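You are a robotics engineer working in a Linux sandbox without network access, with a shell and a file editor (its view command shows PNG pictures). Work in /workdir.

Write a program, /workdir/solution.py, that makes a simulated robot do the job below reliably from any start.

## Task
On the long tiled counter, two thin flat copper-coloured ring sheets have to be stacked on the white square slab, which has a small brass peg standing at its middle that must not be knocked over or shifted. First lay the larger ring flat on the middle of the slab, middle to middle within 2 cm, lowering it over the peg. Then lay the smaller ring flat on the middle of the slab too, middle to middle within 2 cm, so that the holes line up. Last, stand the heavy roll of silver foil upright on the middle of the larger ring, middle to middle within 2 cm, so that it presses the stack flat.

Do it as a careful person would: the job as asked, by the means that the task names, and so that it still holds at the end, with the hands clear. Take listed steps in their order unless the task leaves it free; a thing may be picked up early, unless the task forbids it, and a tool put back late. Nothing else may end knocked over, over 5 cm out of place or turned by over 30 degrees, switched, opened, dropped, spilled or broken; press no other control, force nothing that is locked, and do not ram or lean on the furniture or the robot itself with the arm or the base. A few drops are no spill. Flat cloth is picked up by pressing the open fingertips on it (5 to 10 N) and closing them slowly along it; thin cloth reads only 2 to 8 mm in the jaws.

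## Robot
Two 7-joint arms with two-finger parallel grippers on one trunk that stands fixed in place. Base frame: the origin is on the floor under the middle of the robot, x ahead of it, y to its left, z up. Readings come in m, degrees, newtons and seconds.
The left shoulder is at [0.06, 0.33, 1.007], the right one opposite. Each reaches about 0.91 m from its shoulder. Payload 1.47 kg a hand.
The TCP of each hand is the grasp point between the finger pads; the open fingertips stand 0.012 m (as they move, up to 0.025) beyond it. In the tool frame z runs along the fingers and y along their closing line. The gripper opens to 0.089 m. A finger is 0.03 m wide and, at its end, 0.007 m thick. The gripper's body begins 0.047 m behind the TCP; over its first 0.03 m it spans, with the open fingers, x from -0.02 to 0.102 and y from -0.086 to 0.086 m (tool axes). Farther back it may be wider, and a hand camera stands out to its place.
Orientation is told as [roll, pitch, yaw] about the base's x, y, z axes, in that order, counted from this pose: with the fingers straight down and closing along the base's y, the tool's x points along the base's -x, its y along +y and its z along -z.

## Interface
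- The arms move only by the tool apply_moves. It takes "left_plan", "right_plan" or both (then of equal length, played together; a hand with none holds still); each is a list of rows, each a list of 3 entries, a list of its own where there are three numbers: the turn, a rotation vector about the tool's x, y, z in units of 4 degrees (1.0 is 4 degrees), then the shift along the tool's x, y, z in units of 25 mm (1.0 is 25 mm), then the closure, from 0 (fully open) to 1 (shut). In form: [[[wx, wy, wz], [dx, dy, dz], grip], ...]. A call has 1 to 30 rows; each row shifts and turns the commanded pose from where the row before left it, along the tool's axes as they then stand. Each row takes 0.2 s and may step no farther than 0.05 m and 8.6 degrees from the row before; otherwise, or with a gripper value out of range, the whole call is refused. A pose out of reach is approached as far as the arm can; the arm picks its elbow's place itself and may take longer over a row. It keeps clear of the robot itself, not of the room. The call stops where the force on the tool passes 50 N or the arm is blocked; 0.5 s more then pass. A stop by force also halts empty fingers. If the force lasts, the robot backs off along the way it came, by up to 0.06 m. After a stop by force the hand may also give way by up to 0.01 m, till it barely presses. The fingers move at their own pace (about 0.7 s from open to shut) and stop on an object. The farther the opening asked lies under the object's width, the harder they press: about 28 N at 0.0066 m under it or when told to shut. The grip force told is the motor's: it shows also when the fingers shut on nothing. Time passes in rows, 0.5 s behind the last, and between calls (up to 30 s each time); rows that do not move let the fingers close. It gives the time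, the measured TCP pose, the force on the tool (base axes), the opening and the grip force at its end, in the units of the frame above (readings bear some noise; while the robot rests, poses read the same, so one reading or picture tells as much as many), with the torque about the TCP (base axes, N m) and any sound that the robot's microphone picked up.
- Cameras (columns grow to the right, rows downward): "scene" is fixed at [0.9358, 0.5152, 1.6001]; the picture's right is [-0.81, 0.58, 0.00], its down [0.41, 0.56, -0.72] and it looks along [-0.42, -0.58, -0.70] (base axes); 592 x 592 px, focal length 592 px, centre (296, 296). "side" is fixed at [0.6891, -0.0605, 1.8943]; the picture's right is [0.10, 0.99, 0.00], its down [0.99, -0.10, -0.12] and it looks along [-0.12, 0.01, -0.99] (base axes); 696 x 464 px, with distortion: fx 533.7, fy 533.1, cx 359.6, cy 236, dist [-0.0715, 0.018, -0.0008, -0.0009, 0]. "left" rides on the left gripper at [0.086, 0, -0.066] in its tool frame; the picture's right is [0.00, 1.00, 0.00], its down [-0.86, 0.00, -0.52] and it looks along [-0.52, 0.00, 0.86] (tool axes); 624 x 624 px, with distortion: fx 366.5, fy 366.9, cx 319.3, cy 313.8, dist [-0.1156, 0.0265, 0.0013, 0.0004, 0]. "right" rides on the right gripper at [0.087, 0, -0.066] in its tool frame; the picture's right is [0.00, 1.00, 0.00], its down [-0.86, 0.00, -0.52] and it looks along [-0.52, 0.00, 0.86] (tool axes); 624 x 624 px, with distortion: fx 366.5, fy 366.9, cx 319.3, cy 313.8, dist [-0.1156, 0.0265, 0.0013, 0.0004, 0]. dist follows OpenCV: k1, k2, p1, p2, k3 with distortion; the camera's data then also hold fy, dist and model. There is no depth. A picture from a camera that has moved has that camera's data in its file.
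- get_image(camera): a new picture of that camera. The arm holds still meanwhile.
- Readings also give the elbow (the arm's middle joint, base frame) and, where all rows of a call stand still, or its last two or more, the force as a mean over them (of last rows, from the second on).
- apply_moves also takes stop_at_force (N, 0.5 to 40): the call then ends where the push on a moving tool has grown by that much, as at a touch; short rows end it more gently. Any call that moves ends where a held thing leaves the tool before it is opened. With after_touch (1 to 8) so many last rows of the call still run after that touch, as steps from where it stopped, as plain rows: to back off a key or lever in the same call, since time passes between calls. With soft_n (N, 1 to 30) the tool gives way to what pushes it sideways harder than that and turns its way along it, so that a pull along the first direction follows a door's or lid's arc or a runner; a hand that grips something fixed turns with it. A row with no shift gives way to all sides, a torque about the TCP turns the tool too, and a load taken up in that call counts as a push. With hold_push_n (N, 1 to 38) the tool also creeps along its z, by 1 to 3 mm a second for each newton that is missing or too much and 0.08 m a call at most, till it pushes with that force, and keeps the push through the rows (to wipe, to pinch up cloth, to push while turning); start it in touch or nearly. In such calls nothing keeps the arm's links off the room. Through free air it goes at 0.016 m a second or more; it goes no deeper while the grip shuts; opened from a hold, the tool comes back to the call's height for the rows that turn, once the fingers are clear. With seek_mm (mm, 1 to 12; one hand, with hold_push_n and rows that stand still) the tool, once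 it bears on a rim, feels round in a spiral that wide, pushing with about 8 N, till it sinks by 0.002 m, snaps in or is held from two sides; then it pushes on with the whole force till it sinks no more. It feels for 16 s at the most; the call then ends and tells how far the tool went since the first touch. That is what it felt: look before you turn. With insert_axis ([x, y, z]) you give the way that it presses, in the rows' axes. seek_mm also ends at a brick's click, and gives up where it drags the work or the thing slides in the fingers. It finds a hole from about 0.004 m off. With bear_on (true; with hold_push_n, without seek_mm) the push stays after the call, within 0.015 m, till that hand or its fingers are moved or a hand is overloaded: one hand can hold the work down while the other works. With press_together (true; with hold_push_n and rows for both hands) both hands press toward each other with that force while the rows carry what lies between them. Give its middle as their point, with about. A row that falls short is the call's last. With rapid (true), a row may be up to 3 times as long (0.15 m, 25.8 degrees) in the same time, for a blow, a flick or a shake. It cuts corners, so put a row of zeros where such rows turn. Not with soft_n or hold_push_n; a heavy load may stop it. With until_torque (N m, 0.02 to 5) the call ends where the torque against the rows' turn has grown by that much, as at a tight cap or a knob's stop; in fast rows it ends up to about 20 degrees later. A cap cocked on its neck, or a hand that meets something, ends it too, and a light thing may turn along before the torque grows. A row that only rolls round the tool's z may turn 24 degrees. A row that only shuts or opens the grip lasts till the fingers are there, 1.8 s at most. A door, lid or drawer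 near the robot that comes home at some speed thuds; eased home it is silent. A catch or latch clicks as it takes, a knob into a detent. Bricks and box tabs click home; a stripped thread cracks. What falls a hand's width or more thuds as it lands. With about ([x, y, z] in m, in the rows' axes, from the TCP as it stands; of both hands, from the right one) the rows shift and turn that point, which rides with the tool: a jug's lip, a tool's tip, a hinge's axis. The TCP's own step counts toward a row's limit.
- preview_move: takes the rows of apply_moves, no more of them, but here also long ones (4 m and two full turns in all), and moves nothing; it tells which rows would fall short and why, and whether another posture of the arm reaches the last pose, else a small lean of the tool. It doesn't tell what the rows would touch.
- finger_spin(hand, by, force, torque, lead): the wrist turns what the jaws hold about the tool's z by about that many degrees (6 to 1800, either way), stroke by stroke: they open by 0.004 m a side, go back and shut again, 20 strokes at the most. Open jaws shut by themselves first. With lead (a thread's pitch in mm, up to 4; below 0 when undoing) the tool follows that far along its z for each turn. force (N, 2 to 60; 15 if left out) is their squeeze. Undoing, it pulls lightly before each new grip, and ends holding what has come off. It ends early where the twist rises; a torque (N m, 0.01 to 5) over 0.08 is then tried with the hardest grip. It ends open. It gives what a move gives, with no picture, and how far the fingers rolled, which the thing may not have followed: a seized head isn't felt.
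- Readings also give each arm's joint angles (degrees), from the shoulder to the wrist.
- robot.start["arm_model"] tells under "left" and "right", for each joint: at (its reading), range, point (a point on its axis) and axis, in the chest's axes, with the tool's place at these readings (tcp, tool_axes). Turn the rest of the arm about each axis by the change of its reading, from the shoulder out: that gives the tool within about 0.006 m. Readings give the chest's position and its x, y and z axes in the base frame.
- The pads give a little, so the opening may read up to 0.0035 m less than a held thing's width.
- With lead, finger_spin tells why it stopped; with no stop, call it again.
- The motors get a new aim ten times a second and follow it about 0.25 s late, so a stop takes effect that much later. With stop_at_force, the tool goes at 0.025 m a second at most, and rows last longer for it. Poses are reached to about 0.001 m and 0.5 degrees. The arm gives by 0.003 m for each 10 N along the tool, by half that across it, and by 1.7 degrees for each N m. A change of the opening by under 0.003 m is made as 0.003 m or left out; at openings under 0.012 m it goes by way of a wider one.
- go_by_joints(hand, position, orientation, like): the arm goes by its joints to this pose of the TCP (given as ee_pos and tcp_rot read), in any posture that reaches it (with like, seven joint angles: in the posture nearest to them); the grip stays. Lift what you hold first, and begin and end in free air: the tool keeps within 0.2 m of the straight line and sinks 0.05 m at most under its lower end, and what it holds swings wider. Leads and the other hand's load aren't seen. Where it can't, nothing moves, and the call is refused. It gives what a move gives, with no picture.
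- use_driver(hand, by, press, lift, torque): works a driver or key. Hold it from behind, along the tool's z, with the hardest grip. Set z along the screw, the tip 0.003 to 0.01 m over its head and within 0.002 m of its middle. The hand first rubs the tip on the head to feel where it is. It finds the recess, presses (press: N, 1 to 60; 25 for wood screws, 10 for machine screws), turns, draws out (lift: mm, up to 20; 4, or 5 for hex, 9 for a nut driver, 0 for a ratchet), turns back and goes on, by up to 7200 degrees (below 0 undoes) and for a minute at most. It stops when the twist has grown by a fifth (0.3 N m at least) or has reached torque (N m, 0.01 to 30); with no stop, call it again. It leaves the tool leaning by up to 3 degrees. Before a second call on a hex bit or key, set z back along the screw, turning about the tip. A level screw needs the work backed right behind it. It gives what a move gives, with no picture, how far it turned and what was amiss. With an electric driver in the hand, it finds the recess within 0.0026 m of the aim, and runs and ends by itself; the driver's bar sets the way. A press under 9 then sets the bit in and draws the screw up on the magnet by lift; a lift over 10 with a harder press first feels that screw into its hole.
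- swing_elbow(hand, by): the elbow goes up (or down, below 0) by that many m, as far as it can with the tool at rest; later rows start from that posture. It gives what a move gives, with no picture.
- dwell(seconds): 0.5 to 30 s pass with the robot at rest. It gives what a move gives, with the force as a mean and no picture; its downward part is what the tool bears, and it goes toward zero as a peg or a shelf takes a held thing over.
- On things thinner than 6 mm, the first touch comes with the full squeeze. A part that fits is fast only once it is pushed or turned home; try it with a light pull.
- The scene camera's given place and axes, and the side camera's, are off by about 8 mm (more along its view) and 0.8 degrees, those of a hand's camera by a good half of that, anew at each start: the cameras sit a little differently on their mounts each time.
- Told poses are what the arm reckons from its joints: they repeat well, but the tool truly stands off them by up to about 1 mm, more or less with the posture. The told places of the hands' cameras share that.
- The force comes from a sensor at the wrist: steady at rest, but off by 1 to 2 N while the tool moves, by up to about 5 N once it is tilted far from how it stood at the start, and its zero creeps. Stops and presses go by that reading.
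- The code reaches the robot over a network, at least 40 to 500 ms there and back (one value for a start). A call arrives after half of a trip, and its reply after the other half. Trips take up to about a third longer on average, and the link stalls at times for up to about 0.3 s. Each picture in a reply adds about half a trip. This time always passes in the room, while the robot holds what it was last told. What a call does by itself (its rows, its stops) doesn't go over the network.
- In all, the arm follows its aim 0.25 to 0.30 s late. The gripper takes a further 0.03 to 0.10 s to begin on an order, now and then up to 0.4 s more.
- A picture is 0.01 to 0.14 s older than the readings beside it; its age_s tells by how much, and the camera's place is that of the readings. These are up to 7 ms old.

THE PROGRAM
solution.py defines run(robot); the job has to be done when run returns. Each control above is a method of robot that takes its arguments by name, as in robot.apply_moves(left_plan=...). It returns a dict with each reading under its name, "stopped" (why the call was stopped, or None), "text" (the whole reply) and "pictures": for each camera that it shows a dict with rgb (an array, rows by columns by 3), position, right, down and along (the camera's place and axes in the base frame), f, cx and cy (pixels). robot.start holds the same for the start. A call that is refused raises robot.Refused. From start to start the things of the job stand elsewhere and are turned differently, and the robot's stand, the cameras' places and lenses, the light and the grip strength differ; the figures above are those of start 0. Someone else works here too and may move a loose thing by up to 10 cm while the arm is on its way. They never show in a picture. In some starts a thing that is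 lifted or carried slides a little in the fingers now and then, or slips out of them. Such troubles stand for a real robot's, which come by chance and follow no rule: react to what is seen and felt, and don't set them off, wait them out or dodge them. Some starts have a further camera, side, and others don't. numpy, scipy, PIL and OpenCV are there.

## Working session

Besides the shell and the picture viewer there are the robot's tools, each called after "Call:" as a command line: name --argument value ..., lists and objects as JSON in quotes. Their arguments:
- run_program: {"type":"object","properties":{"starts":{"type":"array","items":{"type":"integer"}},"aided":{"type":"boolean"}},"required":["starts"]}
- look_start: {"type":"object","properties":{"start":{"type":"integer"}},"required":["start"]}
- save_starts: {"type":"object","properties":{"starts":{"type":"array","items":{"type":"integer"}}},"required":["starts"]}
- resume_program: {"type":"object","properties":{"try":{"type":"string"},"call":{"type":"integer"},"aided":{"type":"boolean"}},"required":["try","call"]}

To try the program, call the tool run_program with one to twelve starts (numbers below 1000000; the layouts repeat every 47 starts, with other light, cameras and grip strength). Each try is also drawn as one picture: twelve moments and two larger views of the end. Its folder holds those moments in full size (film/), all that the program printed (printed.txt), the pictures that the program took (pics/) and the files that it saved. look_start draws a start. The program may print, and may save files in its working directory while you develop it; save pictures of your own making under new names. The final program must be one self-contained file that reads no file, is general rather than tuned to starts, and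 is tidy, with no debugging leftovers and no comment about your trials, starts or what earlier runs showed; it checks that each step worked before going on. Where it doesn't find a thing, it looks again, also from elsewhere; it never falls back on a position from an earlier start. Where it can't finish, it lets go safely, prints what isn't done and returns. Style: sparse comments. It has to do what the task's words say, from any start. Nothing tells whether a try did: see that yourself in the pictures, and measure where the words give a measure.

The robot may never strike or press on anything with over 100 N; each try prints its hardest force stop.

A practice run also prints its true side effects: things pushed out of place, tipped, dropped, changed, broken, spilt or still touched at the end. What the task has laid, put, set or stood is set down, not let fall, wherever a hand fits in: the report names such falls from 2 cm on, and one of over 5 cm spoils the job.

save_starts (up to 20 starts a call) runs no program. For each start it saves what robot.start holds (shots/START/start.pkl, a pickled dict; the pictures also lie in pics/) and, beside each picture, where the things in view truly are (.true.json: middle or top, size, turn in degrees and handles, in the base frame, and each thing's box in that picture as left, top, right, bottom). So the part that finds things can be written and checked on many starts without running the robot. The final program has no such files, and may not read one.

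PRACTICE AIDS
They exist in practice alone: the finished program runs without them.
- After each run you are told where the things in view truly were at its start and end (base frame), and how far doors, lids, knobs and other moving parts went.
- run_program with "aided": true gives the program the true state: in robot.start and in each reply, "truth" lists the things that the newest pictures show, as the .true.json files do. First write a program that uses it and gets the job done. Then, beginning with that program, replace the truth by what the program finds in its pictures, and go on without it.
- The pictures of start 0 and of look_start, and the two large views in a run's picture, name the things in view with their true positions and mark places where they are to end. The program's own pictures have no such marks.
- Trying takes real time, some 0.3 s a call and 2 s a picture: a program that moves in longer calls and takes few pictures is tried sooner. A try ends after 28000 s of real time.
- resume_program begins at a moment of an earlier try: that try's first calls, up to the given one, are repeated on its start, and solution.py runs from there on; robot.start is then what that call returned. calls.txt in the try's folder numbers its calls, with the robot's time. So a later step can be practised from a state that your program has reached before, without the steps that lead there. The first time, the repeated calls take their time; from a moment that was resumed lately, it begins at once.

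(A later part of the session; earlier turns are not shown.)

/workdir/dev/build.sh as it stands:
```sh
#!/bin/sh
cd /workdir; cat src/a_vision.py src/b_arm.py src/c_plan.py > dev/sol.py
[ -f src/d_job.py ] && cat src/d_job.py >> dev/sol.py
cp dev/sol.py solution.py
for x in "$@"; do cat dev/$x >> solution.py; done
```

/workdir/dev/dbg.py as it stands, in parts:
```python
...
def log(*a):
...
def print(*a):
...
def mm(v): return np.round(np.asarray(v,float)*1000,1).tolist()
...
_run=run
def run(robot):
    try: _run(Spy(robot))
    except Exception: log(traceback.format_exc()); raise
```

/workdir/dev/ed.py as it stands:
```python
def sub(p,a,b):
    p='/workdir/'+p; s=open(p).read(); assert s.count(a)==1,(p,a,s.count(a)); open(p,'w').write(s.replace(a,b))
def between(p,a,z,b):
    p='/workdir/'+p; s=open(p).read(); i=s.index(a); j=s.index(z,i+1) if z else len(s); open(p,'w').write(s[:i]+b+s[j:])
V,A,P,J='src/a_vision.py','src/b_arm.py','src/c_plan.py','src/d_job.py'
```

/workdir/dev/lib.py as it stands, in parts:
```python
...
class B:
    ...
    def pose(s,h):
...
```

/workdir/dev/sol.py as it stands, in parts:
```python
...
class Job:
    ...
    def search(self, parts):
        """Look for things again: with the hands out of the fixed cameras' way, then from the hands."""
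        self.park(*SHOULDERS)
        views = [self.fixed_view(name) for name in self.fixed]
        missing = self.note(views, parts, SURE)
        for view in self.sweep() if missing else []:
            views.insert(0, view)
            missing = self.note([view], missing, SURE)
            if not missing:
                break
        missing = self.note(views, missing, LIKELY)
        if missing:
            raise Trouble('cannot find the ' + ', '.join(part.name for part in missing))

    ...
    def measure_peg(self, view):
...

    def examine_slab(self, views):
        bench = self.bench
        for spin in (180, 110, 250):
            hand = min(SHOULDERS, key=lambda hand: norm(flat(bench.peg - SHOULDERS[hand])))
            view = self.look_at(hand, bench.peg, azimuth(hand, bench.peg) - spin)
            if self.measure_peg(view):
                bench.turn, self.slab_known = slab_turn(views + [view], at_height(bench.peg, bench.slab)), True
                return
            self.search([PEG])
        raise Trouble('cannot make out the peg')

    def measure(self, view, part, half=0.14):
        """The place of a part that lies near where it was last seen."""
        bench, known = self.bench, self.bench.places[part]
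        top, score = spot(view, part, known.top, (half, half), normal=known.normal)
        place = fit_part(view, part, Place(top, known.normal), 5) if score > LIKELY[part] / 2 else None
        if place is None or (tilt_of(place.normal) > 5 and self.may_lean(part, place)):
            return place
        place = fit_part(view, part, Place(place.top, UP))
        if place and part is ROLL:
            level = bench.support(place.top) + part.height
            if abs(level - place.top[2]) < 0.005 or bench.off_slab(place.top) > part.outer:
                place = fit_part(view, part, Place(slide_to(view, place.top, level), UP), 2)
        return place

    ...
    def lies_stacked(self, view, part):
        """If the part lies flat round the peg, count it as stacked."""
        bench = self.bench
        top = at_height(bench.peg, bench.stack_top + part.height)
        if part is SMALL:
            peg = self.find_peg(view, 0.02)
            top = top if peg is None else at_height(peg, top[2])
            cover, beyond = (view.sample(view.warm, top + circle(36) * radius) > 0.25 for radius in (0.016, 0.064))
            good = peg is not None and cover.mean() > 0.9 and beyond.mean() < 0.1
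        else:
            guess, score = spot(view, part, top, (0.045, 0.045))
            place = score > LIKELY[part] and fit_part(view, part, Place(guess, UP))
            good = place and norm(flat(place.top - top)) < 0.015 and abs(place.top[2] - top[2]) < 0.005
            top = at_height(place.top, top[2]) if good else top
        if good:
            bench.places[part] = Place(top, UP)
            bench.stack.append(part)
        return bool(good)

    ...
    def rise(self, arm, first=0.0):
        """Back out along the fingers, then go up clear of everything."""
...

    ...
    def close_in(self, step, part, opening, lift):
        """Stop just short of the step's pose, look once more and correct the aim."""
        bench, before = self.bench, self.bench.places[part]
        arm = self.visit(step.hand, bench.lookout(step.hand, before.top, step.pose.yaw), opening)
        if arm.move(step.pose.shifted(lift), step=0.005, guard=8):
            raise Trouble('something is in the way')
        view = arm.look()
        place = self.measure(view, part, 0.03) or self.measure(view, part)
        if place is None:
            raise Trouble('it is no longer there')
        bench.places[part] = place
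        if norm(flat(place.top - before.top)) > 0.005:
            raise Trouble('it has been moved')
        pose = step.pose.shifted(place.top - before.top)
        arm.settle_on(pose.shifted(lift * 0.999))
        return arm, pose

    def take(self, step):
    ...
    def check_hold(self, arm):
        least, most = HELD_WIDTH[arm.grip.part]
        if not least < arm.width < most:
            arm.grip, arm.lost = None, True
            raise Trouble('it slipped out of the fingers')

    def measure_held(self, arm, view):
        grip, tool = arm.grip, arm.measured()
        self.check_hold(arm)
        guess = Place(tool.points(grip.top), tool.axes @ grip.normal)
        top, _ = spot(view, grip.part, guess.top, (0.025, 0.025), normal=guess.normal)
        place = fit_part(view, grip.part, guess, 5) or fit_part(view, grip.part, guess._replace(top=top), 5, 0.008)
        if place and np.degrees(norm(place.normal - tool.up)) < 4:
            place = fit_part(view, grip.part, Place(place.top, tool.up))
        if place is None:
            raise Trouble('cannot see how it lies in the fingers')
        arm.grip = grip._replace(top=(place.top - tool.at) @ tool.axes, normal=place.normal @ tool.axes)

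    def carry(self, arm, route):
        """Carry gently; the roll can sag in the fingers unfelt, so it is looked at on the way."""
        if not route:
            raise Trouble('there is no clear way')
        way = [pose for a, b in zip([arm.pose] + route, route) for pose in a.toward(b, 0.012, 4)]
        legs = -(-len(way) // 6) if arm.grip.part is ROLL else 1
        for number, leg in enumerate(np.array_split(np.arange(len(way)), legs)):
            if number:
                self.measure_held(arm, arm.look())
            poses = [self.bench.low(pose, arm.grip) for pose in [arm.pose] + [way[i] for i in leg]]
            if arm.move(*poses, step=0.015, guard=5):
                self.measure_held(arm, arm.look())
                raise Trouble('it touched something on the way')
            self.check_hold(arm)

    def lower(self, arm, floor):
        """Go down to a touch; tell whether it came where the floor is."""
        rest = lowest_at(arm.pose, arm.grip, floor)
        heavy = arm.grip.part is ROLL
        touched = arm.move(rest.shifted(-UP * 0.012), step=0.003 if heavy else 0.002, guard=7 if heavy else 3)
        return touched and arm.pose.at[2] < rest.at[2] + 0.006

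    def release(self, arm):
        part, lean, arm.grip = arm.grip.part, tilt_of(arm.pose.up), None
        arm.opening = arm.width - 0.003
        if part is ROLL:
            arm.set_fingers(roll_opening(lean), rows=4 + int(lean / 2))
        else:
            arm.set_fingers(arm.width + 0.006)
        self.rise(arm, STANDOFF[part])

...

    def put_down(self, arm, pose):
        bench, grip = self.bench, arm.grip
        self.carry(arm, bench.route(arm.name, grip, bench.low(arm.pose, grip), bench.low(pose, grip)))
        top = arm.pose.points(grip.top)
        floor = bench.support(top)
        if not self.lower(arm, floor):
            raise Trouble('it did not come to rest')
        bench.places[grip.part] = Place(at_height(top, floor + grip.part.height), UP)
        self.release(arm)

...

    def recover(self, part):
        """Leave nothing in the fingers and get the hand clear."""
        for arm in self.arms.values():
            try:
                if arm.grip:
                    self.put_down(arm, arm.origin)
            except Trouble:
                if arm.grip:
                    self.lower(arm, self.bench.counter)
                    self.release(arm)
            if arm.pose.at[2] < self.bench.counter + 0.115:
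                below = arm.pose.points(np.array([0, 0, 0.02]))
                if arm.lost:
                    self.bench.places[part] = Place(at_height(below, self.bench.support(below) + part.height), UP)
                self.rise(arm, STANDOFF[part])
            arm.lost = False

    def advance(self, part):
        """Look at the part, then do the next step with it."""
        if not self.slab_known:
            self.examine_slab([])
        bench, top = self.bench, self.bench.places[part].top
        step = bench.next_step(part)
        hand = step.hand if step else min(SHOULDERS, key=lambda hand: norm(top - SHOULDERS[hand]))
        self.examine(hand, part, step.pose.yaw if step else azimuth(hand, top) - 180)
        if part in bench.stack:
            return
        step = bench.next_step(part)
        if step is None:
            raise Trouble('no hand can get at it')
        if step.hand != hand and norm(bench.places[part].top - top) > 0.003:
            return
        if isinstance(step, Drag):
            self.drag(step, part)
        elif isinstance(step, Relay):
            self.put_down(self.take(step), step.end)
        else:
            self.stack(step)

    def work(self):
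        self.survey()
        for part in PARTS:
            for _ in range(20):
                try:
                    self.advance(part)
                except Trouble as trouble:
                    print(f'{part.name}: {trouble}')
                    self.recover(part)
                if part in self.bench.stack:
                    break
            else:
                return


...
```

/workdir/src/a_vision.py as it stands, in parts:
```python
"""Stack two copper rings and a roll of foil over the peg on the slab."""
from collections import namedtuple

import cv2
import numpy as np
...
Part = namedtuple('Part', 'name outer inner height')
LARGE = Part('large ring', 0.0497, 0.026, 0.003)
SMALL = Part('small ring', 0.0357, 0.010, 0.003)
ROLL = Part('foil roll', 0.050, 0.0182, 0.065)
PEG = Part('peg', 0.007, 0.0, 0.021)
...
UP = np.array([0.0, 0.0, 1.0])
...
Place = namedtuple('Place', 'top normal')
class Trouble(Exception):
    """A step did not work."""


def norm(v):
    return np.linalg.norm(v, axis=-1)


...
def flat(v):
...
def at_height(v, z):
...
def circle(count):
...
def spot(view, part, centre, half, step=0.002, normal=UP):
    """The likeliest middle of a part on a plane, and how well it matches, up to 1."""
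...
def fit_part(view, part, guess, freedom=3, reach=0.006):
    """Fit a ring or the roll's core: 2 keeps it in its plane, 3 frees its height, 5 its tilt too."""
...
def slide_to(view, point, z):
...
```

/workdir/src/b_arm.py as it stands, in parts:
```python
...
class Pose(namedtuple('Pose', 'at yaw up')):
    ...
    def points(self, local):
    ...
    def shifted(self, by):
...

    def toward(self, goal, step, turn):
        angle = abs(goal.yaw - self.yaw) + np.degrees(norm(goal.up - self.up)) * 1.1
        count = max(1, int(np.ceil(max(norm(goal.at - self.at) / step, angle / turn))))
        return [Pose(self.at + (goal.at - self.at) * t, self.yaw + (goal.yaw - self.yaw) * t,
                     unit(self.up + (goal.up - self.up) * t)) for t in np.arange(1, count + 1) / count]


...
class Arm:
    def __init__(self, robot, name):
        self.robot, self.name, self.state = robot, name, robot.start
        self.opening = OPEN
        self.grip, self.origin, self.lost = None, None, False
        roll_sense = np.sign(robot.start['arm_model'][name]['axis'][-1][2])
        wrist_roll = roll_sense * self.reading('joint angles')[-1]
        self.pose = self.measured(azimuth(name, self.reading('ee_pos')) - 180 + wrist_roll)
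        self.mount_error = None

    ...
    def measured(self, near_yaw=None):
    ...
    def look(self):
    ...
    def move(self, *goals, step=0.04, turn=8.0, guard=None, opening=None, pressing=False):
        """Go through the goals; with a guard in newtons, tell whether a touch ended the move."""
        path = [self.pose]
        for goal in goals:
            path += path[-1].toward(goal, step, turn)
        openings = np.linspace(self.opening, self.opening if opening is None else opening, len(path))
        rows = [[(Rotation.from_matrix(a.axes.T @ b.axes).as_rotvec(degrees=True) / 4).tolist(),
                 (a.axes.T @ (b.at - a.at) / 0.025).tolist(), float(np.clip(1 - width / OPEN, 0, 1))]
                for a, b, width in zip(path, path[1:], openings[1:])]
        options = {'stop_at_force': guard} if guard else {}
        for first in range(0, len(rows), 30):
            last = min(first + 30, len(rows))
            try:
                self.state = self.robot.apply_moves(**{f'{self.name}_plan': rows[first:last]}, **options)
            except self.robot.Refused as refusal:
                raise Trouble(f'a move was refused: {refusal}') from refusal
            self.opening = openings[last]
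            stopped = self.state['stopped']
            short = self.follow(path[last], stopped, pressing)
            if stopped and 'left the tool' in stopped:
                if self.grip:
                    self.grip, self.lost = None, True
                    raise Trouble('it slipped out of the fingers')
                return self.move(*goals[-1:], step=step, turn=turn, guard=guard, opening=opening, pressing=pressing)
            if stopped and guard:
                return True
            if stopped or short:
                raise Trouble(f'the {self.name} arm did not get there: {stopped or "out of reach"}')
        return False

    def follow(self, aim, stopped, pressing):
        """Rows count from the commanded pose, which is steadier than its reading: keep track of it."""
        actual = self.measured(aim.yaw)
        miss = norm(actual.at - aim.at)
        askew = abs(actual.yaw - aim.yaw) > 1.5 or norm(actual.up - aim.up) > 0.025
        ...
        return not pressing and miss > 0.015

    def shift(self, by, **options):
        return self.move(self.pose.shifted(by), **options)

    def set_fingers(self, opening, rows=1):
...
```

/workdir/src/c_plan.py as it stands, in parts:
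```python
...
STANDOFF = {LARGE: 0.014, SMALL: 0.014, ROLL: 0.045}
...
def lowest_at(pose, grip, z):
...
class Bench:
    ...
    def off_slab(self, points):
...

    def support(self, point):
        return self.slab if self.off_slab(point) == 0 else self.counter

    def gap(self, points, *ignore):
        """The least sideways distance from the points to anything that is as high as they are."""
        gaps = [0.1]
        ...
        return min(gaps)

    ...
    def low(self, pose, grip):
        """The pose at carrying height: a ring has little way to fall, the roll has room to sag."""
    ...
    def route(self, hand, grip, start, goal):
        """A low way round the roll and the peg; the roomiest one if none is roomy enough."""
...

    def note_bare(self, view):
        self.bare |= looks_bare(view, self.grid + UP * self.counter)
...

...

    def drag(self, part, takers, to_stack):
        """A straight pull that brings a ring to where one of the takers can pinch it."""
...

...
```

```bash
cd /workdir/dev && python3 - <<'E'
from ed import *
sub(V,"ROLL = Part('foil roll', 0.050, 0.0182, 0.065)","ROLL = Part('foil roll', 0.050, 0.0178, 0.065)")
sub(V,'''    """A step did not work."""
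''','''    """A step did not work."""


class Stuck(Trouble):
    """A step did not work, and trying it again is unlikely to help."""
''')
sub(A,"short = self.follow(path[last], stopped, pressing)","short = self.follow(path[first:last + 1], stopped, pressing)")
between(A,"    def follow(self","    def shift(self",'''    def follow(self, path, stopped, pressing):
        """Rows count from the commanded pose, which is steadier than its reading: keep track of it."""
        aim = path[-1]
        if stopped:
            aim = min((pose for a, b in zip(path, path[1:]) for pose in [a] + a.toward(b, 0.0002, 0.2)),
                      key=lambda pose: pose.distance(self.measured(pose.yaw)))
        actual = self.measured(aim.yaw)
        miss = norm(actual.at - aim.at)
        askew = abs(actual.yaw - aim.yaw) > 1.5 or norm(actual.up - aim.up) > 0.025
        self.pose = actual if not pressing and (miss > 0.003 or askew) else aim
        return not pressing and miss > 0.015

''')
sub(A,"""        if stopped:
            aim = min((pose for a, b in zip(path, path[1:]) for pose in [a] + a.toward(b, 0.0002, 0.2)),
                      key=lambda pose: pose.distance(self.measured(pose.yaw)))
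        actual = self.measured(aim.yaw)
""","""        actual = self.measured((path[0].yaw + aim.yaw) / 2)
        if stopped:
            aim = min((pose for a, b in zip(path, path[1:]) for pose in [a] + a.toward(b, 0.0002, 0.2)), key=actual.distance)
""")
sub(A,"    def toward(self, goal","""    def distance(self, other):
        return norm(self.at - other.at) + abs(self.yaw - other.yaw) / 2000

    def toward(self, goal""")
between(P,"    def support(self","    def gap(self","""    def support(self, point):
        rings = [part for part in self.stack if norm(flat(point - self.places[part].top)) < part.outer]
        return self.counter if self.off_slab(point) else self.slab + sum(ring.height for ring in rings)

""")
sub(P,"""    def note_bare(self, view):""",'''    def rest_pose(self, grip, pose, origin):
        """The first pose on the way back to the origin in which the part would lie on the bare counter."""
        for back in [pose] + pose.toward(origin, 0.01, 5):
            rim = at_height(back.points(grip.top), self.counter) + circle(24) * grip.part.outer
            if self.gap(rim, grip.part) > 0.015:
                return back._replace(up=origin.up)
        return origin

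    def note_bare(self, view):''')
sub(J,"raise Trouble('cannot find the ' + ","raise Stuck('cannot find the ' + ")
sub(J,"raise Trouble('no hand can get at it')","raise Stuck('no hand can get at it')")
sub(J,"raise Trouble('cannot make out the peg')","raise Stuck('cannot make out the peg')")
sub(J,"if abs(level - place.top[2]) < 0.005 or","if abs(level - place.top[2]) < 0.009 or")
sub(J,"""            good = place and norm(flat(place.top - top)) < 0.015 and abs(place.top[2] - top[2]) < 0.005
            top = at_height(place.top, top[2]) if good else top
""","""            good = place and abs(place.top[2] - top[2]) < (0.008 if part is ROLL else 0.005)
            top = slide_to(view, place.top, top[2]) if good else top
            good = good and norm(flat(top - bench.peg)) < 0.015
""")
between(J,"    def measure_held(self","    def release(self",'''    def measure_held(self, arm, view):
        grip, tool, part = arm.grip, arm.measured(), arm.grip.part
        self.check_hold(arm)
        guess = Place(tool.points(grip.top), tool.axes @ grip.normal)
        place = fit_part(view, part, guess, 5)
        if place is None:
            sags = np.arange(-0.005, 0.035, 0.005) if part is ROLL else [0]
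            finds = [spot(view, part, guess.top - tool.up * sag, (0.01, 0.01), normal=guess.normal) for sag in sags]
            fits = (fit_part(view, part, guess._replace(top=top), 5) for top, _ in sorted(finds, key=lambda find: -find[1]))
            place = next(filter(None, fits), None)
        if place and np.degrees(norm(place.normal - tool.up)) < 4:
            place = fit_part(view, part, Place(place.top, tool.up))
        if place is None:
            raise Trouble('cannot see how it lies in the fingers')
        arm.grip = grip._replace(top=(place.top - tool.at) @ tool.axes, normal=place.normal @ tool.axes)

    def check_seat(self, arm):
        view = arm.look()
        self.measure_held(arm, view)
        if arm.grip.part is ROLL and arm.grip.top[2] > 0.004:
            raise Trouble('it has sagged in the fingers')
        return view

    def carry(self, arm, route, watchful=True):
        """Carry gently; the roll can sag in the fingers unfelt, so it is looked at on the way."""
        if not route:
            raise Trouble('there is no clear way')
        way = [pose for a, b in zip([arm.pose] + route, route) for pose in a.toward(b, 0.012, 4)]
        stalls = 0
        while way:
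            leg = way[:6] if watchful and arm.grip.part is ROLL and len(way) > 7 else way
            poses = [self.bench.low(pose, arm.grip) for pose in [arm.pose] + leg]
            jolted = arm.move(*poses, step=0.015, guard=5)
            self.check_hold(arm)
            passed = np.argmin([arm.pose.distance(pose) for pose in poses]) if jolted else len(leg)
            way, stalls = way[passed:], stalls + 1 if jolted and passed < 2 else 0
            if stalls > 2:
                raise Trouble('something is in its way')
            if way and watchful:
                self.check_seat(arm)

    def lower(self, arm, floor):
        """Go down to a touch; tell whether it came where the floor is."""
        rest = lowest_at(arm.pose, arm.grip, floor)
        heavy = arm.grip.part is ROLL
        touched = arm.move(rest.shifted(-UP * 0.012), step=0.003 if heavy else 0.002, guard=7 if heavy else 3)
        return touched and arm.pose.at[2] < rest.at[2] + 0.006

''')
sub(J,"""            view = arm.look()
            self.measure_held(arm, view)
            if part is ROLL and arm.grip.top[2] > 0.006:
                raise Trouble('it has sagged in the fingers')
            self.slab_known = self.measure_peg(view)
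""","""            self.slab_known = self.measure_peg(self.check_seat(arm))
""")
between(J,"    def put_down(self","    def drag(self",'''    def carry_to(self, arm, pose, watchful=True):
        bench, grip = self.bench, arm.grip
        self.carry(arm, bench.route(arm.name, grip, bench.low(arm.pose, grip), bench.low(pose, grip)), watchful)

    def put_down(self, arm):
        """Set the part down where it is; an early touch has to be felt twice to count."""
        part, top = arm.grip.part, arm.pose.points(arm.grip.top)
        floor = self.bench.support(top)
        self.bench.places[part] = Place(at_height(top, floor + part.height), UP)
        if not self.lower(arm, floor):
            self.lower(arm, self.bench.counter)
        self.release(arm)

''')
between(J,"    def recover(self","    def advance(self",'''    def recover(self, part):
        """Leave nothing in the fingers and get the hand clear."""
        bench = self.bench
        for arm in self.arms.values():
            with suppress(Trouble):
                if arm.grip:
                    self.carry_to(arm, bench.rest_pose(arm.grip, arm.pose, arm.origin), watchful=False)
            with suppress(Trouble):
                if arm.grip:
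                    self.put_down(arm)
            if arm.lost:
                below = arm.pose.points(arm.lost.top)
                bench.places[part], arm.lost = Place(at_height(below, bench.support(below) + part.height), UP), None
            if arm.pose.at[2] < bench.counter + 0.115:
                self.rise(arm, STANDOFF[part])

''')
sub(J,"            self.put_down(self.take(step), step.end)\n","""            arm = self.take(step)
            self.carry_to(arm, step.end)
            self.put_down(arm)
""")
sub(J,"arm.grip, arm.lost = None, True","arm.grip, arm.lost = None, arm.grip")
sub(A,"self.grip, self.lost = None, True","self.grip, self.lost = None, self.grip")
sub(A,"self.grip, self.origin, self.lost = None, None, False","self.grip, self.lost, self.origin = None, None, None")
sub(V,"from collections import namedtuple\n","from collections import namedtuple\nfrom contextlib import suppress\n")
between(J,"            for _ in range(20):","\n\ndef run(",'''            patience = 24
            while part not in self.bench.stack:
                if patience <= 0:
                    return
                patience -= 1
                try:
                    self.advance(part)
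                except Trouble as trouble:
                    print(f'{part.name}: {trouble}')
                    patience -= 7 * isinstance(trouble, Stuck)
                    self.recover(part)
''')
E
cat > scen.py <<'E'


# ---- forced drops
_carry=Job.carry
_left={LARGE:DROPS[0],SMALL:DROPS[1],ROLL:DROPS[2]}
_rng=np.random.default_rng()
def carry(self,arm,route,watchful=True):
    part=arm.grip.part
    if _left[part] and watchful and route:
        b=self.bench
        way=[p for a,c in zip([arm.pose]+route,route) for p in a.toward(c,0.004,4)]
        mid=lambda p:p.points(arm.grip.top)
        if norm(flat(mid(way[-1])-b.peg))<0.1:
            way=way+way[-1].toward(way[-1].shifted(flat(b.peg-mid(way[-1]))),0.004,4)
            ok=[i for i,p in enumerate(way) if b.off_slab(mid(p))<part.outer*0.9 and norm(flat(mid(p)-b.peg))>part.outer+NEAR]
            if ok:
                _left[part]-=1
                i=ok[int(_rng.random()**2*len(ok))]
                arm.move(*[b.low(p,arm.grip) for p in way[:i+1:3]+[way[i]]],step=0.015)
                log('DROP',part.name,'off',mm(b.off_slab(mid(arm.pose))),'peg',mm(norm(flat(mid(arm.pose)-b.peg))))
                arm.grip,arm.lost=None,arm.grip
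                arm.opening=arm.width; arm.set_fingers(arm.width+0.012)
                raise Trouble('forced drop')
    return _carry(self,arm,route,watchful)
Job.carry=carry
E
echo "DROPS=(2,3,2); NEAR=0.015" > cfg.py
cd ..; sh dev/build.sh dbg.py; python3 dev/p1.py '[0]' | grep -c BAD
```

```text
0
```

Call:
run_program --starts '[25,10,28,46]' --aided true

```text
start 25: the program ran to its end; ended at 225 s after 131 calls; force stops 0; side effects: none; picture: runs/021_start25/film.png
truly, at the start (base frame, m): large bath ring middle [0.806, 0.428, 0.891], turned -11.0 degrees; ointment slab middle [0.73, 0.239, 0.896], turned -90.0 degrees; small bath ring middle [0.71, 0.049, 0.891], turned 180.0 degrees; foil roll middle [0.548, -0.099, 0.922], turned 46.0 degrees; brass weight middle [0.73, 0.239, 0.912], turned 180.0 degrees
truly, at the end (base frame, m): large bath ring middle [0.725, 0.242, 0.903], turned -32.0 degrees; ointment slab middle [0.73, 0.239, 0.896], turned -90.0 degrees; small bath ring middle [0.731, 0.238, 0.906], turned -105.0 degrees; foil roll middle [0.73, 0.235, 0.94], turned 63.0 degrees; brass weight middle [0.73, 0.239, 0.912], turned 180.0 degrees
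large ring: it slipped out of the fingers
large ring: it slipped out of the fingers
Both rings and the roll are stacked over the peg.

start 10: the program ran to its end; ended at 162 s after 90 calls; force stops 0; side effects: none; picture: runs/021_start10/film.png
truly, at the start (base frame, m): large bath ring middle [0.466, 0.169, 0.891], turned -63.0 degrees; ointment slab middle [0.68, 0.021, 0.896], turned -90.0 degrees; small bath ring middle [0.692, -0.202, 0.891], turned 7.0 degrees; foil roll middle [0.511, -0.263, 0.922], turned 118.0 degrees; brass weight middle [0.68, 0.021, 0.912], turned 180.0 degrees
truly, at the end (base frame, m): large bath ring middle [0.675, 0.015, 0.903], turned -68.0 degrees; ointment slab middle [0.68, 0.021, 0.896], turned -90.0 degrees; small bath ring middle [0.679, 0.02, 0.906], turned 34.0 degrees; foil roll middle [0.679, 0.019, 0.94], turned 134.0 degrees; brass weight middle [0.68, 0.021, 0.912], turned 180.0 degrees
foil roll: it slipped out of the fingers
Both rings and the roll are stacked over the peg.

start 28: the program ran to its end; ended at 279 s after 134 calls; force stops 0; side effects: none; picture: runs/021_start28/film.png
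truly, at the start (base frame, m): large bath ring middle [0.929, 0.304, 0.891], turned 147.0 degrees; ointment slab middle [0.781, 0.1, 0.896], turned -90.0 degrees; small bath ring middle [0.824, -0.087, 0.891], turned 147.0 degrees; foil roll middle [0.628, -0.282, 0.922], turned 64.0 degrees; brass weight middle [0.781, 0.1, 0.912], turned 180.0 degrees
truly, at the end (base frame, m): large bath ring middle [0.773, 0.1, 0.903], turned 137.0 degrees; ointment slab middle [0.781, 0.1, 0.896], turned -90.0 degrees; small bath ring middle [0.78, 0.1, 0.906], turned -165.0 degrees; foil roll middle [0.774, 0.103, 0.94], turned 83.0 degrees; brass weight middle [0.781, 0.1, 0.912], turned 180.0 degrees
small ring: it has been moved
Both rings and the roll are stacked over the peg.

start 46: the program ran to its end; ended at 41 s after 21 calls; force stops 0; side effects: none; picture: runs/021_start46/film.png
truly, at the start (base frame, m): large bath ring middle [0.92, 0.207, 0.891], turned 128.0 degrees; ointment slab middle [0.73, 0.01, 0.896], turned -90.0 degrees; small bath ring middle [0.885, -0.196, 0.891], turned 116.0 degrees; foil roll middle [0.527, -0.067, 0.922], turned 14.0 degrees; brass weight middle [0.73, 0.01, 0.912], turned 180.0 degrees
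truly, at the end (base frame, m): large bath ring middle [1.003, 0.222, 0.891], turned 128.0 degrees; ointment slab middle [0.73, 0.01, 0.896], turned -90.0 degrees; small bath ring middle [0.885, -0.196, 0.891], turned 116.0 degrees; foil roll middle [0.527, -0.067, 0.922], turned 14.0 degrees; brass weight middle [0.73, 0.01, 0.912], turned 180.0 degrees
large ring: it has been moved
large ring: no hand can get at it
large ring: no hand can get at it
large ring: no hand can get at it
Not stacked: large ring, small ring, foil roll
```

```bash
cd /workdir && sh dev/build.sh dbg.py cfg.py scen.py
```

```text
(no output)
```

Call:
run_program --starts '[22,9,27,4]' --aided true

```text
start 22: the program ran to its end; ended at 619 s after 344 calls; force stops 0; side effects: large bath ring was let fall 3 cm into its place; foil roll was let fall 3 cm into its place; picture: runs/022_start22/film.png
truly, at the start (base frame, m): large bath ring middle [0.681, 0.227, 0.891], turned -74.0 degrees; ointment slab middle [0.62, 0.05, 0.896], turned -90.0 degrees; small bath ring middle [0.467, -0.129, 0.891], turned -107.0 degrees; foil roll middle [0.506, -0.281, 0.922], turned -165.0 degrees; brass weight middle [0.62, 0.05, 0.912], turned 180.0 degrees
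truly, at the end (base frame, m): large bath ring middle [0.621, 0.061, 0.903], turned -98.0 degrees; ointment slab middle [0.62, 0.05, 0.896], turned -90.0 degrees; small bath ring middle [0.619, 0.05, 0.906], turned -117.0 degrees; foil roll middle [0.586, -0.099, 0.928], turned -171.0 degrees; brass weight middle [0.62, 0.05, 0.912], turned 180.0 degrees
large ring: forced drop
large ring: forced drop
large ring: it slipped out of the fingers
small ring: forced drop
small ring: forced drop
small ring: forced drop
foil roll: forced drop
foil roll: the finger missed the core
foil roll: the finger missed the core
foil roll: the finger missed the core
foil roll: the finger missed the core
foil roll: the finger missed the core
foil roll: the finger missed the core
foil roll: the finger missed the core
foil roll: the finger missed the core
foil roll: the finger missed the core
foil roll: the finger missed the core
foil roll: the finger missed the core
foil roll: the finger missed the core
foil roll: the finger missed the core
foil roll: the finger missed the core
foil roll: the finger missed the core
foil roll: the finger missed the core
foil roll: the finger missed the core
foil roll: the finger missed the core
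foil roll: the finger missed the core
foil roll: the finger missed the core
foil roll: the finger missed the core
foil roll: the finger missed the core
foil roll: the finger missed the core
Not stacked: foil roll

start 9: the program ran to its end; ended at 290 s after 189 calls; force stops 0; side effects: none; picture: runs/022_start9/film.png
truly, at the start (base frame, m): large bath ring middle [0.555, 0.401, 0.891], turned 135.0 degrees; ointment slab middle [0.68, 0.202, 0.896], turned -90.0 degrees; small bath ring middle [0.699, 0.006, 0.891], turned 26.0 degrees; foil roll middle [0.488, -0.006, 0.922], turned -136.0 degrees; brass weight middle [0.68, 0.202, 0.912], turned 180.0 degrees
truly, at the end (base frame, m): large bath ring middle [0.673, 0.202, 0.903], turned 148.0 degrees; ointment slab middle [0.68, 0.202, 0.896], turned -90.0 degrees; small bath ring middle [0.68, 0.202, 0.906], turned -94.0 degrees; foil roll middle [0.681, 0.2, 0.94], turned -135.0 degrees; brass weight middle [0.68, 0.202, 0.912], turned 180.0 degrees
large ring: forced drop
large ring: forced drop
small ring: forced drop
small ring: forced drop
small ring: forced drop
foil roll: forced drop
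foil roll: forced drop
Both rings and the roll are stacked over the peg.

start 27: the program ran to its end; ended at 319 s after 193 calls; force stops 0; side effects: none; picture: runs/022_start27/film.png
truly, at the start (base frame, m): large bath ring middle [0.458, 0.327, 0.891], turned 163.0 degrees; ointment slab middle [0.68, 0.174, 0.896], turned -90.0 degrees; small bath ring middle [0.629, -0.008, 0.891], turned 101.0 degrees; foil roll middle [0.496, -0.252, 0.922], turned 122.0 degrees; brass weight middle [0.68, 0.174, 0.912], turned 180.0 degrees
truly, at the end (base frame, m): large bath ring middle [0.673, 0.171, 0.903], turned -162.0 degrees; ointment slab middle [0.68, 0.174, 0.896], turned -90.0 degrees; small bath ring middle [0.682, 0.177, 0.906], turned 174.0 degrees; foil roll middle [0.68, 0.174, 0.94], turned 114.0 degrees; brass weight middle [0.68, 0.174, 0.912], turned 180.0 degrees
large ring: forced drop
large ring: forced drop
small ring: forced drop
small ring: forced drop
small ring: forced drop
foil roll: forced drop
foil roll: the finger missed the core
foil roll: forced drop
Both rings and the roll are stacked over the peg.

start 4: the program ran to its end; ended at 323 s after 188 calls; force stops 0; side effects: none; picture: runs/022_start4/film.png
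truly, at the start (base frame, m): large bath ring middle [0.584, 0.33, 0.891], turned 57.0 degrees; ointment slab middle [0.73, 0.126, 0.896], turned -90.0 degrees; small bath ring middle [0.542, -0.101, 0.891], turned 77.0 degrees; foil roll middle [0.597, -0.238, 0.922], turned 155.0 degrees; brass weight middle [0.73, 0.126, 0.912], turned 180.0 degrees
truly, at the end (base frame, m): large bath ring middle [0.723, 0.126, 0.903], turned 65.0 degrees; ointment slab middle [0.73, 0.126, 0.896], turned -90.0 degrees; small bath ring middle [0.73, 0.129, 0.906], turned 61.0 degrees; foil roll middle [0.73, 0.125, 0.94], turned 171.0 degrees; brass weight middle [0.73, 0.126, 0.912], turned -180.0 degrees
large ring: forced drop
large ring: forced drop
small ring: forced drop
small ring: forced drop
small ring: forced drop
foil roll: forced drop
foil roll: forced drop
Both rings and the roll are stacked over the peg.
```

```bash
cd /workdir; ls runs | tail -20; cat src/a_vision.py
```

```text
018_start0
018_start10
018_start13
018_start25
018_start27
018_start4
019_start0
020_start0
020_start10
020_start16
020_start25
020_start33
021_start10
021_start25
021_start28
021_start46
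022_start22
022_start27
022_start4
022_start9
"""Stack two copper rings and a roll of foil over the peg on the slab."""
from collections import namedtuple
from contextlib import suppress

import cv2
import numpy as np
from scipy.ndimage import distance_transform_edt, gaussian_filter1d, map_coordinates
from scipy.optimize import least_squares
from scipy.spatial.transform import Rotation

Part = namedtuple('Part', 'name outer inner height')
LARGE = Part('large ring', 0.0497, 0.026, 0.003)
SMALL = Part('small ring', 0.0357, 0.010, 0.003)
ROLL = Part('foil roll', 0.050, 0.0178, 0.065)
PEG = Part('peg', 0.007, 0.0, 0.021)
PARTS = (LARGE, SMALL, ROLL)
SLAB_HALF = np.array([0.13, 0.10])
SLAB_HEIGHT = 0.012

UP = np.array([0.0, 0.0, 1.0])
DOWN = np.diag([-1.0, 1.0, -1.0])
OPEN = 0.089

# A part's place: the middle of its top face and that face's normal.
Place = namedtuple('Place', 'top normal')


class Trouble(Exception):
    """A step did not work."""


class Stuck(Trouble):
    """A step did not work, and trying it again is unlikely to help."""


def norm(v):
    return np.linalg.norm(v, axis=-1)


def unit(v):
    return np.asarray(v, float) / max(norm(v), 1e-9)


def heading(degrees):
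    return np.array([np.cos(np.radians(degrees)), np.sin(np.radians(degrees)), 0.0])


def bearing(v):
    return np.degrees(np.arctan2(v[1], v[0]))


def flat(v):
    return np.array([v[0], v[1], 0.0])


def at_height(v, z):
    return np.array([v[0], v[1], z])


def tilt_of(normal):
    return np.degrees(np.arccos(np.clip(normal[2], -1, 1)))


def axes_of(normal):
    x, y, z = normal
    return np.array([[1 - x * x / (1 + z), -x * y / (1 + z), x],
                     [-x * y / (1 + z), 1 - y * y / (1 + z), y],
                     [-x, -y, z]])


def leaning(toward, degrees):
    return UP * np.cos(np.radians(degrees)) - heading(toward) * np.sin(np.radians(degrees))


def circle(count):
    angle = np.arange(count) * 2 * np.pi / count
    return np.column_stack([np.cos(angle), np.sin(angle), 0 * angle])


# ---------------------------------------------------------------- seeing

class View:
    def __init__(self, picture):
        rgb = np.asarray(picture['rgb'], np.float32)
        self.position = np.array(picture['position'], float)
        self.axes = np.column_stack([picture['right'], picture['down'], picture['along']])
        self.focal = np.array([picture['f'], picture.get('fy', picture['f'])], float)
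        self.middle = np.array([picture['cx'], picture['cy']], float)
        self.dist = np.array(picture.get('dist', np.zeros(5)), float)
        grey = rgb.mean(axis=2)
        low, high = np.percentile(grey, [55, 90])
        white = np.median(rgb[(grey >= low) & (grey <= high)], axis=0)
        red, green, blue = np.moveaxis(rgb / white, 2, 0)
        self.grey = (red + green + blue) / 3
        self.blue = blue
        self.brown = red - blue
        self.warm = (red - blue) / (red + blue + 0.1)
        self.yellow = (green - blue - 0.6 * (red - green)) / (self.grey + 0.05)

    def pixels(self, local):
        depth = np.where(local[..., 2] > 0.01, local[..., 2], np.nan)
        x, y = local[..., 0] / depth, local[..., 1] / depth
        k1, k2, p1, p2, k3 = self.dist
        r = x * x + y * y
        gain = np.where(r < 3, 1 + r * (k1 + r * (k2 + r * k3)), np.nan)
        bent = [x * gain + 2 * p1 * x * y + p2 * (r + 2 * x * x), y * gain + 2 * p2 * x * y + p1 * (r + 2 * y * y)]
        return np.nan_to_num(self.middle + self.focal * np.stack(bent, -1), nan=-99)

    def project(self, points):
        return self.pixels((points - self.position) @ self.axes)

    def sample(self, layer, points):
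        return read(layer, self.project(points))


def read(layer, pixels):
    return map_coordinates(layer, [pixels[..., 1], pixels[..., 0]], order=1, cval=np.nan)


def peaks(profiles, border):
    """Place and worth of each row's highest point, between its samples."""
    rows = np.arange(len(profiles))
    values = np.nan_to_num(profiles)
    best = values[:, border:-border].argmax(axis=1) + border
    before, top, after = (values[rows, best + k] for k in (-1, 0, 1))
    good = (top > before) & (top >= after) & np.isfinite(profiles).all(axis=1)
    return best, 0.5 * (before - after) / np.minimum(before - 2 * top + after, -1e-9), good


def finger_outline():
    """Points on the open fingers' outline as the hand camera sees it, with the way out of the finger."""
    edges = [((-11, 0, 9.6), (11, 0, 9.6), (0, 0, 1)), ((-14, 0, 6), (-14, 0, -20), (-1, 0, 0)),
             ((16, 2.3, 8.9), (16, 5.7, 8.9), (0, 0, 1)), ((16, 7, 7), (16, 7, -5), (0, 1, 0)),
             ((16, 8.2, -10), (16, 8.2, -27), (0, 1, 0))]
    points = np.vstack([np.linspace(a, b, 10) for a, b, _ in edges]) / 1000 + [0, 0.0444, 0]
    out = np.repeat([o for _, _, o in edges], 10, axis=0)
    return np.vstack([points, points * [1, -1, 1]]), np.vstack([out, out * [1, -1, 1]])


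def fit_mount(view, position, axes):
    """The hand camera's true place in the tool frame, from where it sees the open fingers."""
    points, out = finger_outline()

    def seen(x, where):
        return view.pixels((where - position - x[:3]) @ (Rotation.from_rotvec(x[3:]).as_matrix() @ axes))

    light = np.log(cv2.GaussianBlur(view.grey, (0, 0), 0.8) + 0.1)
    centre = seen(np.zeros(6), points)
    tangent = np.gradient(centre.reshape(-1, 10, 2), axis=1).reshape(-1, 2)
    across = tangent[:, ::-1] * [1, -1] / norm(tangent)[:, None]
    across *= np.sign(((seen(np.zeros(6), points + out * 0.001) - centre) * across).sum(axis=1))[:, None]
    steps = np.arange(-9, 10) * 0.0015
    shifts = np.stack(np.meshgrid(steps, steps, steps), -1).reshape(-1, 1, 3)
    pixels = view.pixels((points - position - shifts) @ axes)
    contrast = np.nan_to_num(read(light, pixels + 4 * across) - read(light, pixels - 4 * across))
    x = np.r_[shifts[contrast.mean(axis=1).argmax(), 0], 0, 0, 0]
    for reach in (9, 7, 4):
        steps = np.arange(-reach, reach + 0.1, 0.5)
        centre = seen(x, points)
        profiles = read(view.grey, centre[:, None] + steps[:, None] * across[:, None])
        slope = gaussian_filter1d(profiles, 1.5, axis=1, order=1)
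        best, fraction, good = peaks(slope, 2)
        good &= np.nan_to_num(slope).max(axis=1) > 0.03
        edge = centre + (steps[best] + 0.5 * fraction)[:, None] * across

        def misses(x):
            off = ((seen(x, points) - edge) * across).sum(axis=1)[good]
            return np.r_[off, x[:3] / 0.004, x[3:] / 0.0007]

        x = x + least_squares(lambda d: misses(x + d), np.zeros(6), loss='soft_l1', f_scale=0.7, x_scale=0.001).x
    if (abs(misses(x)[:-6]) < 1.5).sum() < 0.7 * len(points):
        return None
    return position + x[:3], Rotation.from_rotvec(x[3:]).as_matrix() @ axes


def band_mean(layer, known, inner, outer, step):
    size = int(outer / step) + 1
    radius = np.hypot(*np.mgrid[-size:size + 1, -size:size + 1]) * step
    kernel = np.clip((outer - radius) / step + 0.5, 0, 1) * (np.clip((radius - inner) / step + 0.5, 0, 1) if inner else 1)
    kernel = (kernel / kernel.sum()).astype(np.float32)
    return cv2.filter2D(np.where(known, layer, 0).astype(np.float32), -1, kernel, borderType=cv2.BORDER_CONSTANT)


def spot(view, part, centre, half, step=0.002, normal=UP):
    """The likeliest middle of a part on a plane, and how well it matches, up to 1."""
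    wide = np.add(half, part.outer + 0.03)
    a, b = np.mgrid[-wide[0]:wide[0]:step, -wide[1]:wide[1]:step]
    grid = centre + np.stack([a, b, 0 * a], -1) @ axes_of(normal).T
    pixels = view.project(grid)
    warm = read(view.warm, pixels)
    known = np.isfinite(warm)
    copper = np.clip((warm - 0.10) / 0.12, 0, 1)

    def mean(layer, inner, outer):
        return band_mean(layer, known, inner, outer, step)

    if part is PEG:
        brass = np.clip((read(view.yellow, pixels) - 0.1) / 0.2, 0, 1) * copper
        bright = np.clip(read(view.grey, pixels) / 0.6, 0, 1)
        score = mean(brass, 0, 0.007) * mean(bright, 0.018, 0.024) - 2 * mean(brass, 0.018, 0.034)
    elif part is ROLL:
        card, grey = np.clip((warm - 0.04) / 0.1, 0, 1), read(view.grey, pixels)
        bore = np.maximum(mean(grey, 0, 0.012), mean(grey, 0, 0.005))
        dark = np.clip((0.75 - bore / np.maximum(mean(grey, 0.016, 0.020), 0.01)) / 0.2, 0, 1)
        plain = np.clip((grey - 0.1) / 0.2, 0, 1) * (1 - card)
        score = mean(card, 0.015, 0.019) * dark * mean(plain, 0.026, 0.040) ** 2
    else:
        bright = np.clip((read(view.grey, pixels) - 0.2) / 0.15, 0, 1)
        score = (mean(copper * bright, part.inner + 0.003, part.outer - 0.003)
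                 - 0.7 * mean(copper, max(0, part.inner - 0.012), part.inner - 0.003)
                 - mean(copper, part.outer + 0.003, part.outer + 0.010))
    score[(abs(a) > half[0]) | (abs(b) > half[1])] = -1
    best = np.unravel_index(score.argmax(), score.shape)
    return grid[best], float(score[best])


def trace(view, part, place, reach):
    """Sight lines that graze a part's rims, each with its rim's radius and depth under the top."""
    spokes = circle(90) @ axes_of(place.normal).T
    steps = np.arange(-reach - 0.002, reach + 0.002, 0.00025)
    rows, found = np.arange(len(spokes)), []
    for radius, out in [(part.inner, 1)] if part is ROLL else [(part.outer, 1), (part.inner, -1)]:
        wall_shows = ((view.position - place.top - radius * spokes) * spokes).sum(axis=1) * out > 0
        depth = np.where(wall_shows & (part is not ROLL), part.height, 0)
        rim = place.top - depth[:, None] * place.normal
        pixels = view.project(rim[:, None] + spokes[:, None] * (radius + out * steps)[:, None])
        warm = read(view.warm, pixels)
        if part is ROLL:
            brown = gaussian_filter1d(read(view.brown, pixels), 3, axis=1)
            best, fraction, good = peaks(brown, 8)
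            good &= (warm[rows, best] > 0.2) & (brown[rows, best] > 1.1 * brown[rows, best - 8])
        else:
            blue = read(view.blue, pixels)
            best, fraction, good = peaks(gaussian_filter1d(blue, 2, axis=1, order=1), 8)
            good &= (warm[rows, best - 8] > 0.15) & (blue[rows, best + 8] > 1.25 * blue[rows, best - 8])
            good &= warm[rows, best + 8] < warm[rows, best - 8] - 0.08
        points = rim + spokes * (radius + out * (steps[best] + 0.00025 * fraction))[:, None]
        found.append(np.column_stack([points - view.position, 0 * depth + radius, depth])[good])
    return np.vstack(found), len(found) * len(spokes)


def fit_part(view, part, guess, freedom=3, reach=0.006):
    """Fit a ring or the roll's core: 2 keeps it in its plane, 3 frees its height, 5 its tilt too."""
    place = guess
    for span in (reach, 0.003, 0.002):
        lines, count = trace(view, part, place, span)
        if len(lines) < 0.25 * count:
            return None
        frame = axes_of(place.normal)

        def moved(x):
            x = np.r_[x, np.zeros(5 - len(x))]
            return Place(place.top + frame @ x[:3], unit(frame @ [x[3] * 20, x[4] * 20, 1]))

        def misses(x):
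            top, normal = moved(x)
            far = ((top - view.position) @ normal - lines[:, 4]) / (lines[:, :3] @ normal)
            hit = view.position + lines[:, :3] * far[:, None] + lines[:, 4:] * normal
            return np.r_[norm(hit - top) - lines[:, 3], 0.01 * x]

        fit = least_squares(misses, np.zeros(freedom), loss='cauchy', f_scale=0.0005, x_scale=0.001)
        place = moved(fit.x)
    return place if (abs(fit.fun[:-freedom]) < 0.0007).sum() > 0.33 * count else None


def fit_peg(view, top):
    """Slide a model of the peg until its outline lies on the edge of the brass."""
    rim = circle(48)
    model = np.vstack([rim * 0.0068 - UP * PEG.height, rim * 0.0068 - UP * 0.008, rim * 0.0036 - UP * 0.001])
    pixels = view.project(top + model)
    hull = cv2.convexHull(pixels.astype(np.float32), returnPoints=False)[:, 0]
    if pixels.min() < 0 or len(hull) < 8:
        return None
    hull = np.r_[hull, hull[0]]
    length = np.r_[0, np.cumsum(norm(np.diff(pixels[hull], axis=0)))]
    outline = np.column_stack([np.interp(np.arange(48) * length[-1] / 48, length, axis) for axis in model[hull].T])
    pixels = view.project(top + outline)
    across = (np.roll(pixels, -1, axis=0) - np.roll(pixels, 1, axis=0))[:, ::-1] * [1, -1]
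    across *= np.sign(((pixels - pixels.mean(axis=0)) * across).sum()) / norm(across)[:, None]
    brass = cv2.GaussianBlur(view.yellow + 0.3 * view.warm, (0, 0), 0.6)
    millimetre = 0.001 * view.focal[0] / norm(top - view.position)

    def contrast(shifts):
        pixels = view.project(top + outline + shifts[:, None])
        reach = max(1.2, 0.7 * millimetre) * across
        return np.nan_to_num(read(brass, pixels - reach) - read(brass, pixels + reach))

    best = np.zeros(3)
    for step in (0.0006, 0.0001):
        shifts = best + np.moveaxis(np.mgrid[-9:10, -9:10, 0:1], 0, -1).reshape(-1, 3) * step
        best = shifts[contrast(shifts).mean(axis=1).argmax()]
    return top + best if (contrast(best[None]) > 0.07).mean() > 0.6 else None


def slide_to(view, point, z):
    return view.position + (point - view.position) * (z - view.position[2]) / (point[2] - view.position[2])


def slab_turn(views, middle):
    """The bearing of the slab's long side, from the edges that the pictures show round its middle."""
    along = np.linspace(-0.9, 0.9, 19)[:, None, None]
    across = np.arange(-0.02, 0.021, 0.002)[None, :, None]

    def contrast(view, turn):
        total = 0
        for side in range(4):
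            out, way = heading(turn + 90 * side), heading(turn + 90 * side + 90)
            points = middle + out * (SLAB_HALF[side % 2] + across) + way * SLAB_HALF[1 - side % 2] * along
            step = -np.diff(view.sample(view.grey, points), axis=1)
            total += np.clip(np.nan_to_num(step), -0.04, 0.04).mean(axis=0).max()
        return total

    return max(range(0, 180, 2), key=lambda turn: sum(contrast(view, turn) for view in views))


def looks_bare(view, points):
    return (view.sample(view.grey, points) > 0.6) & (abs(view.sample(view.warm, points)) < 0.12)
```

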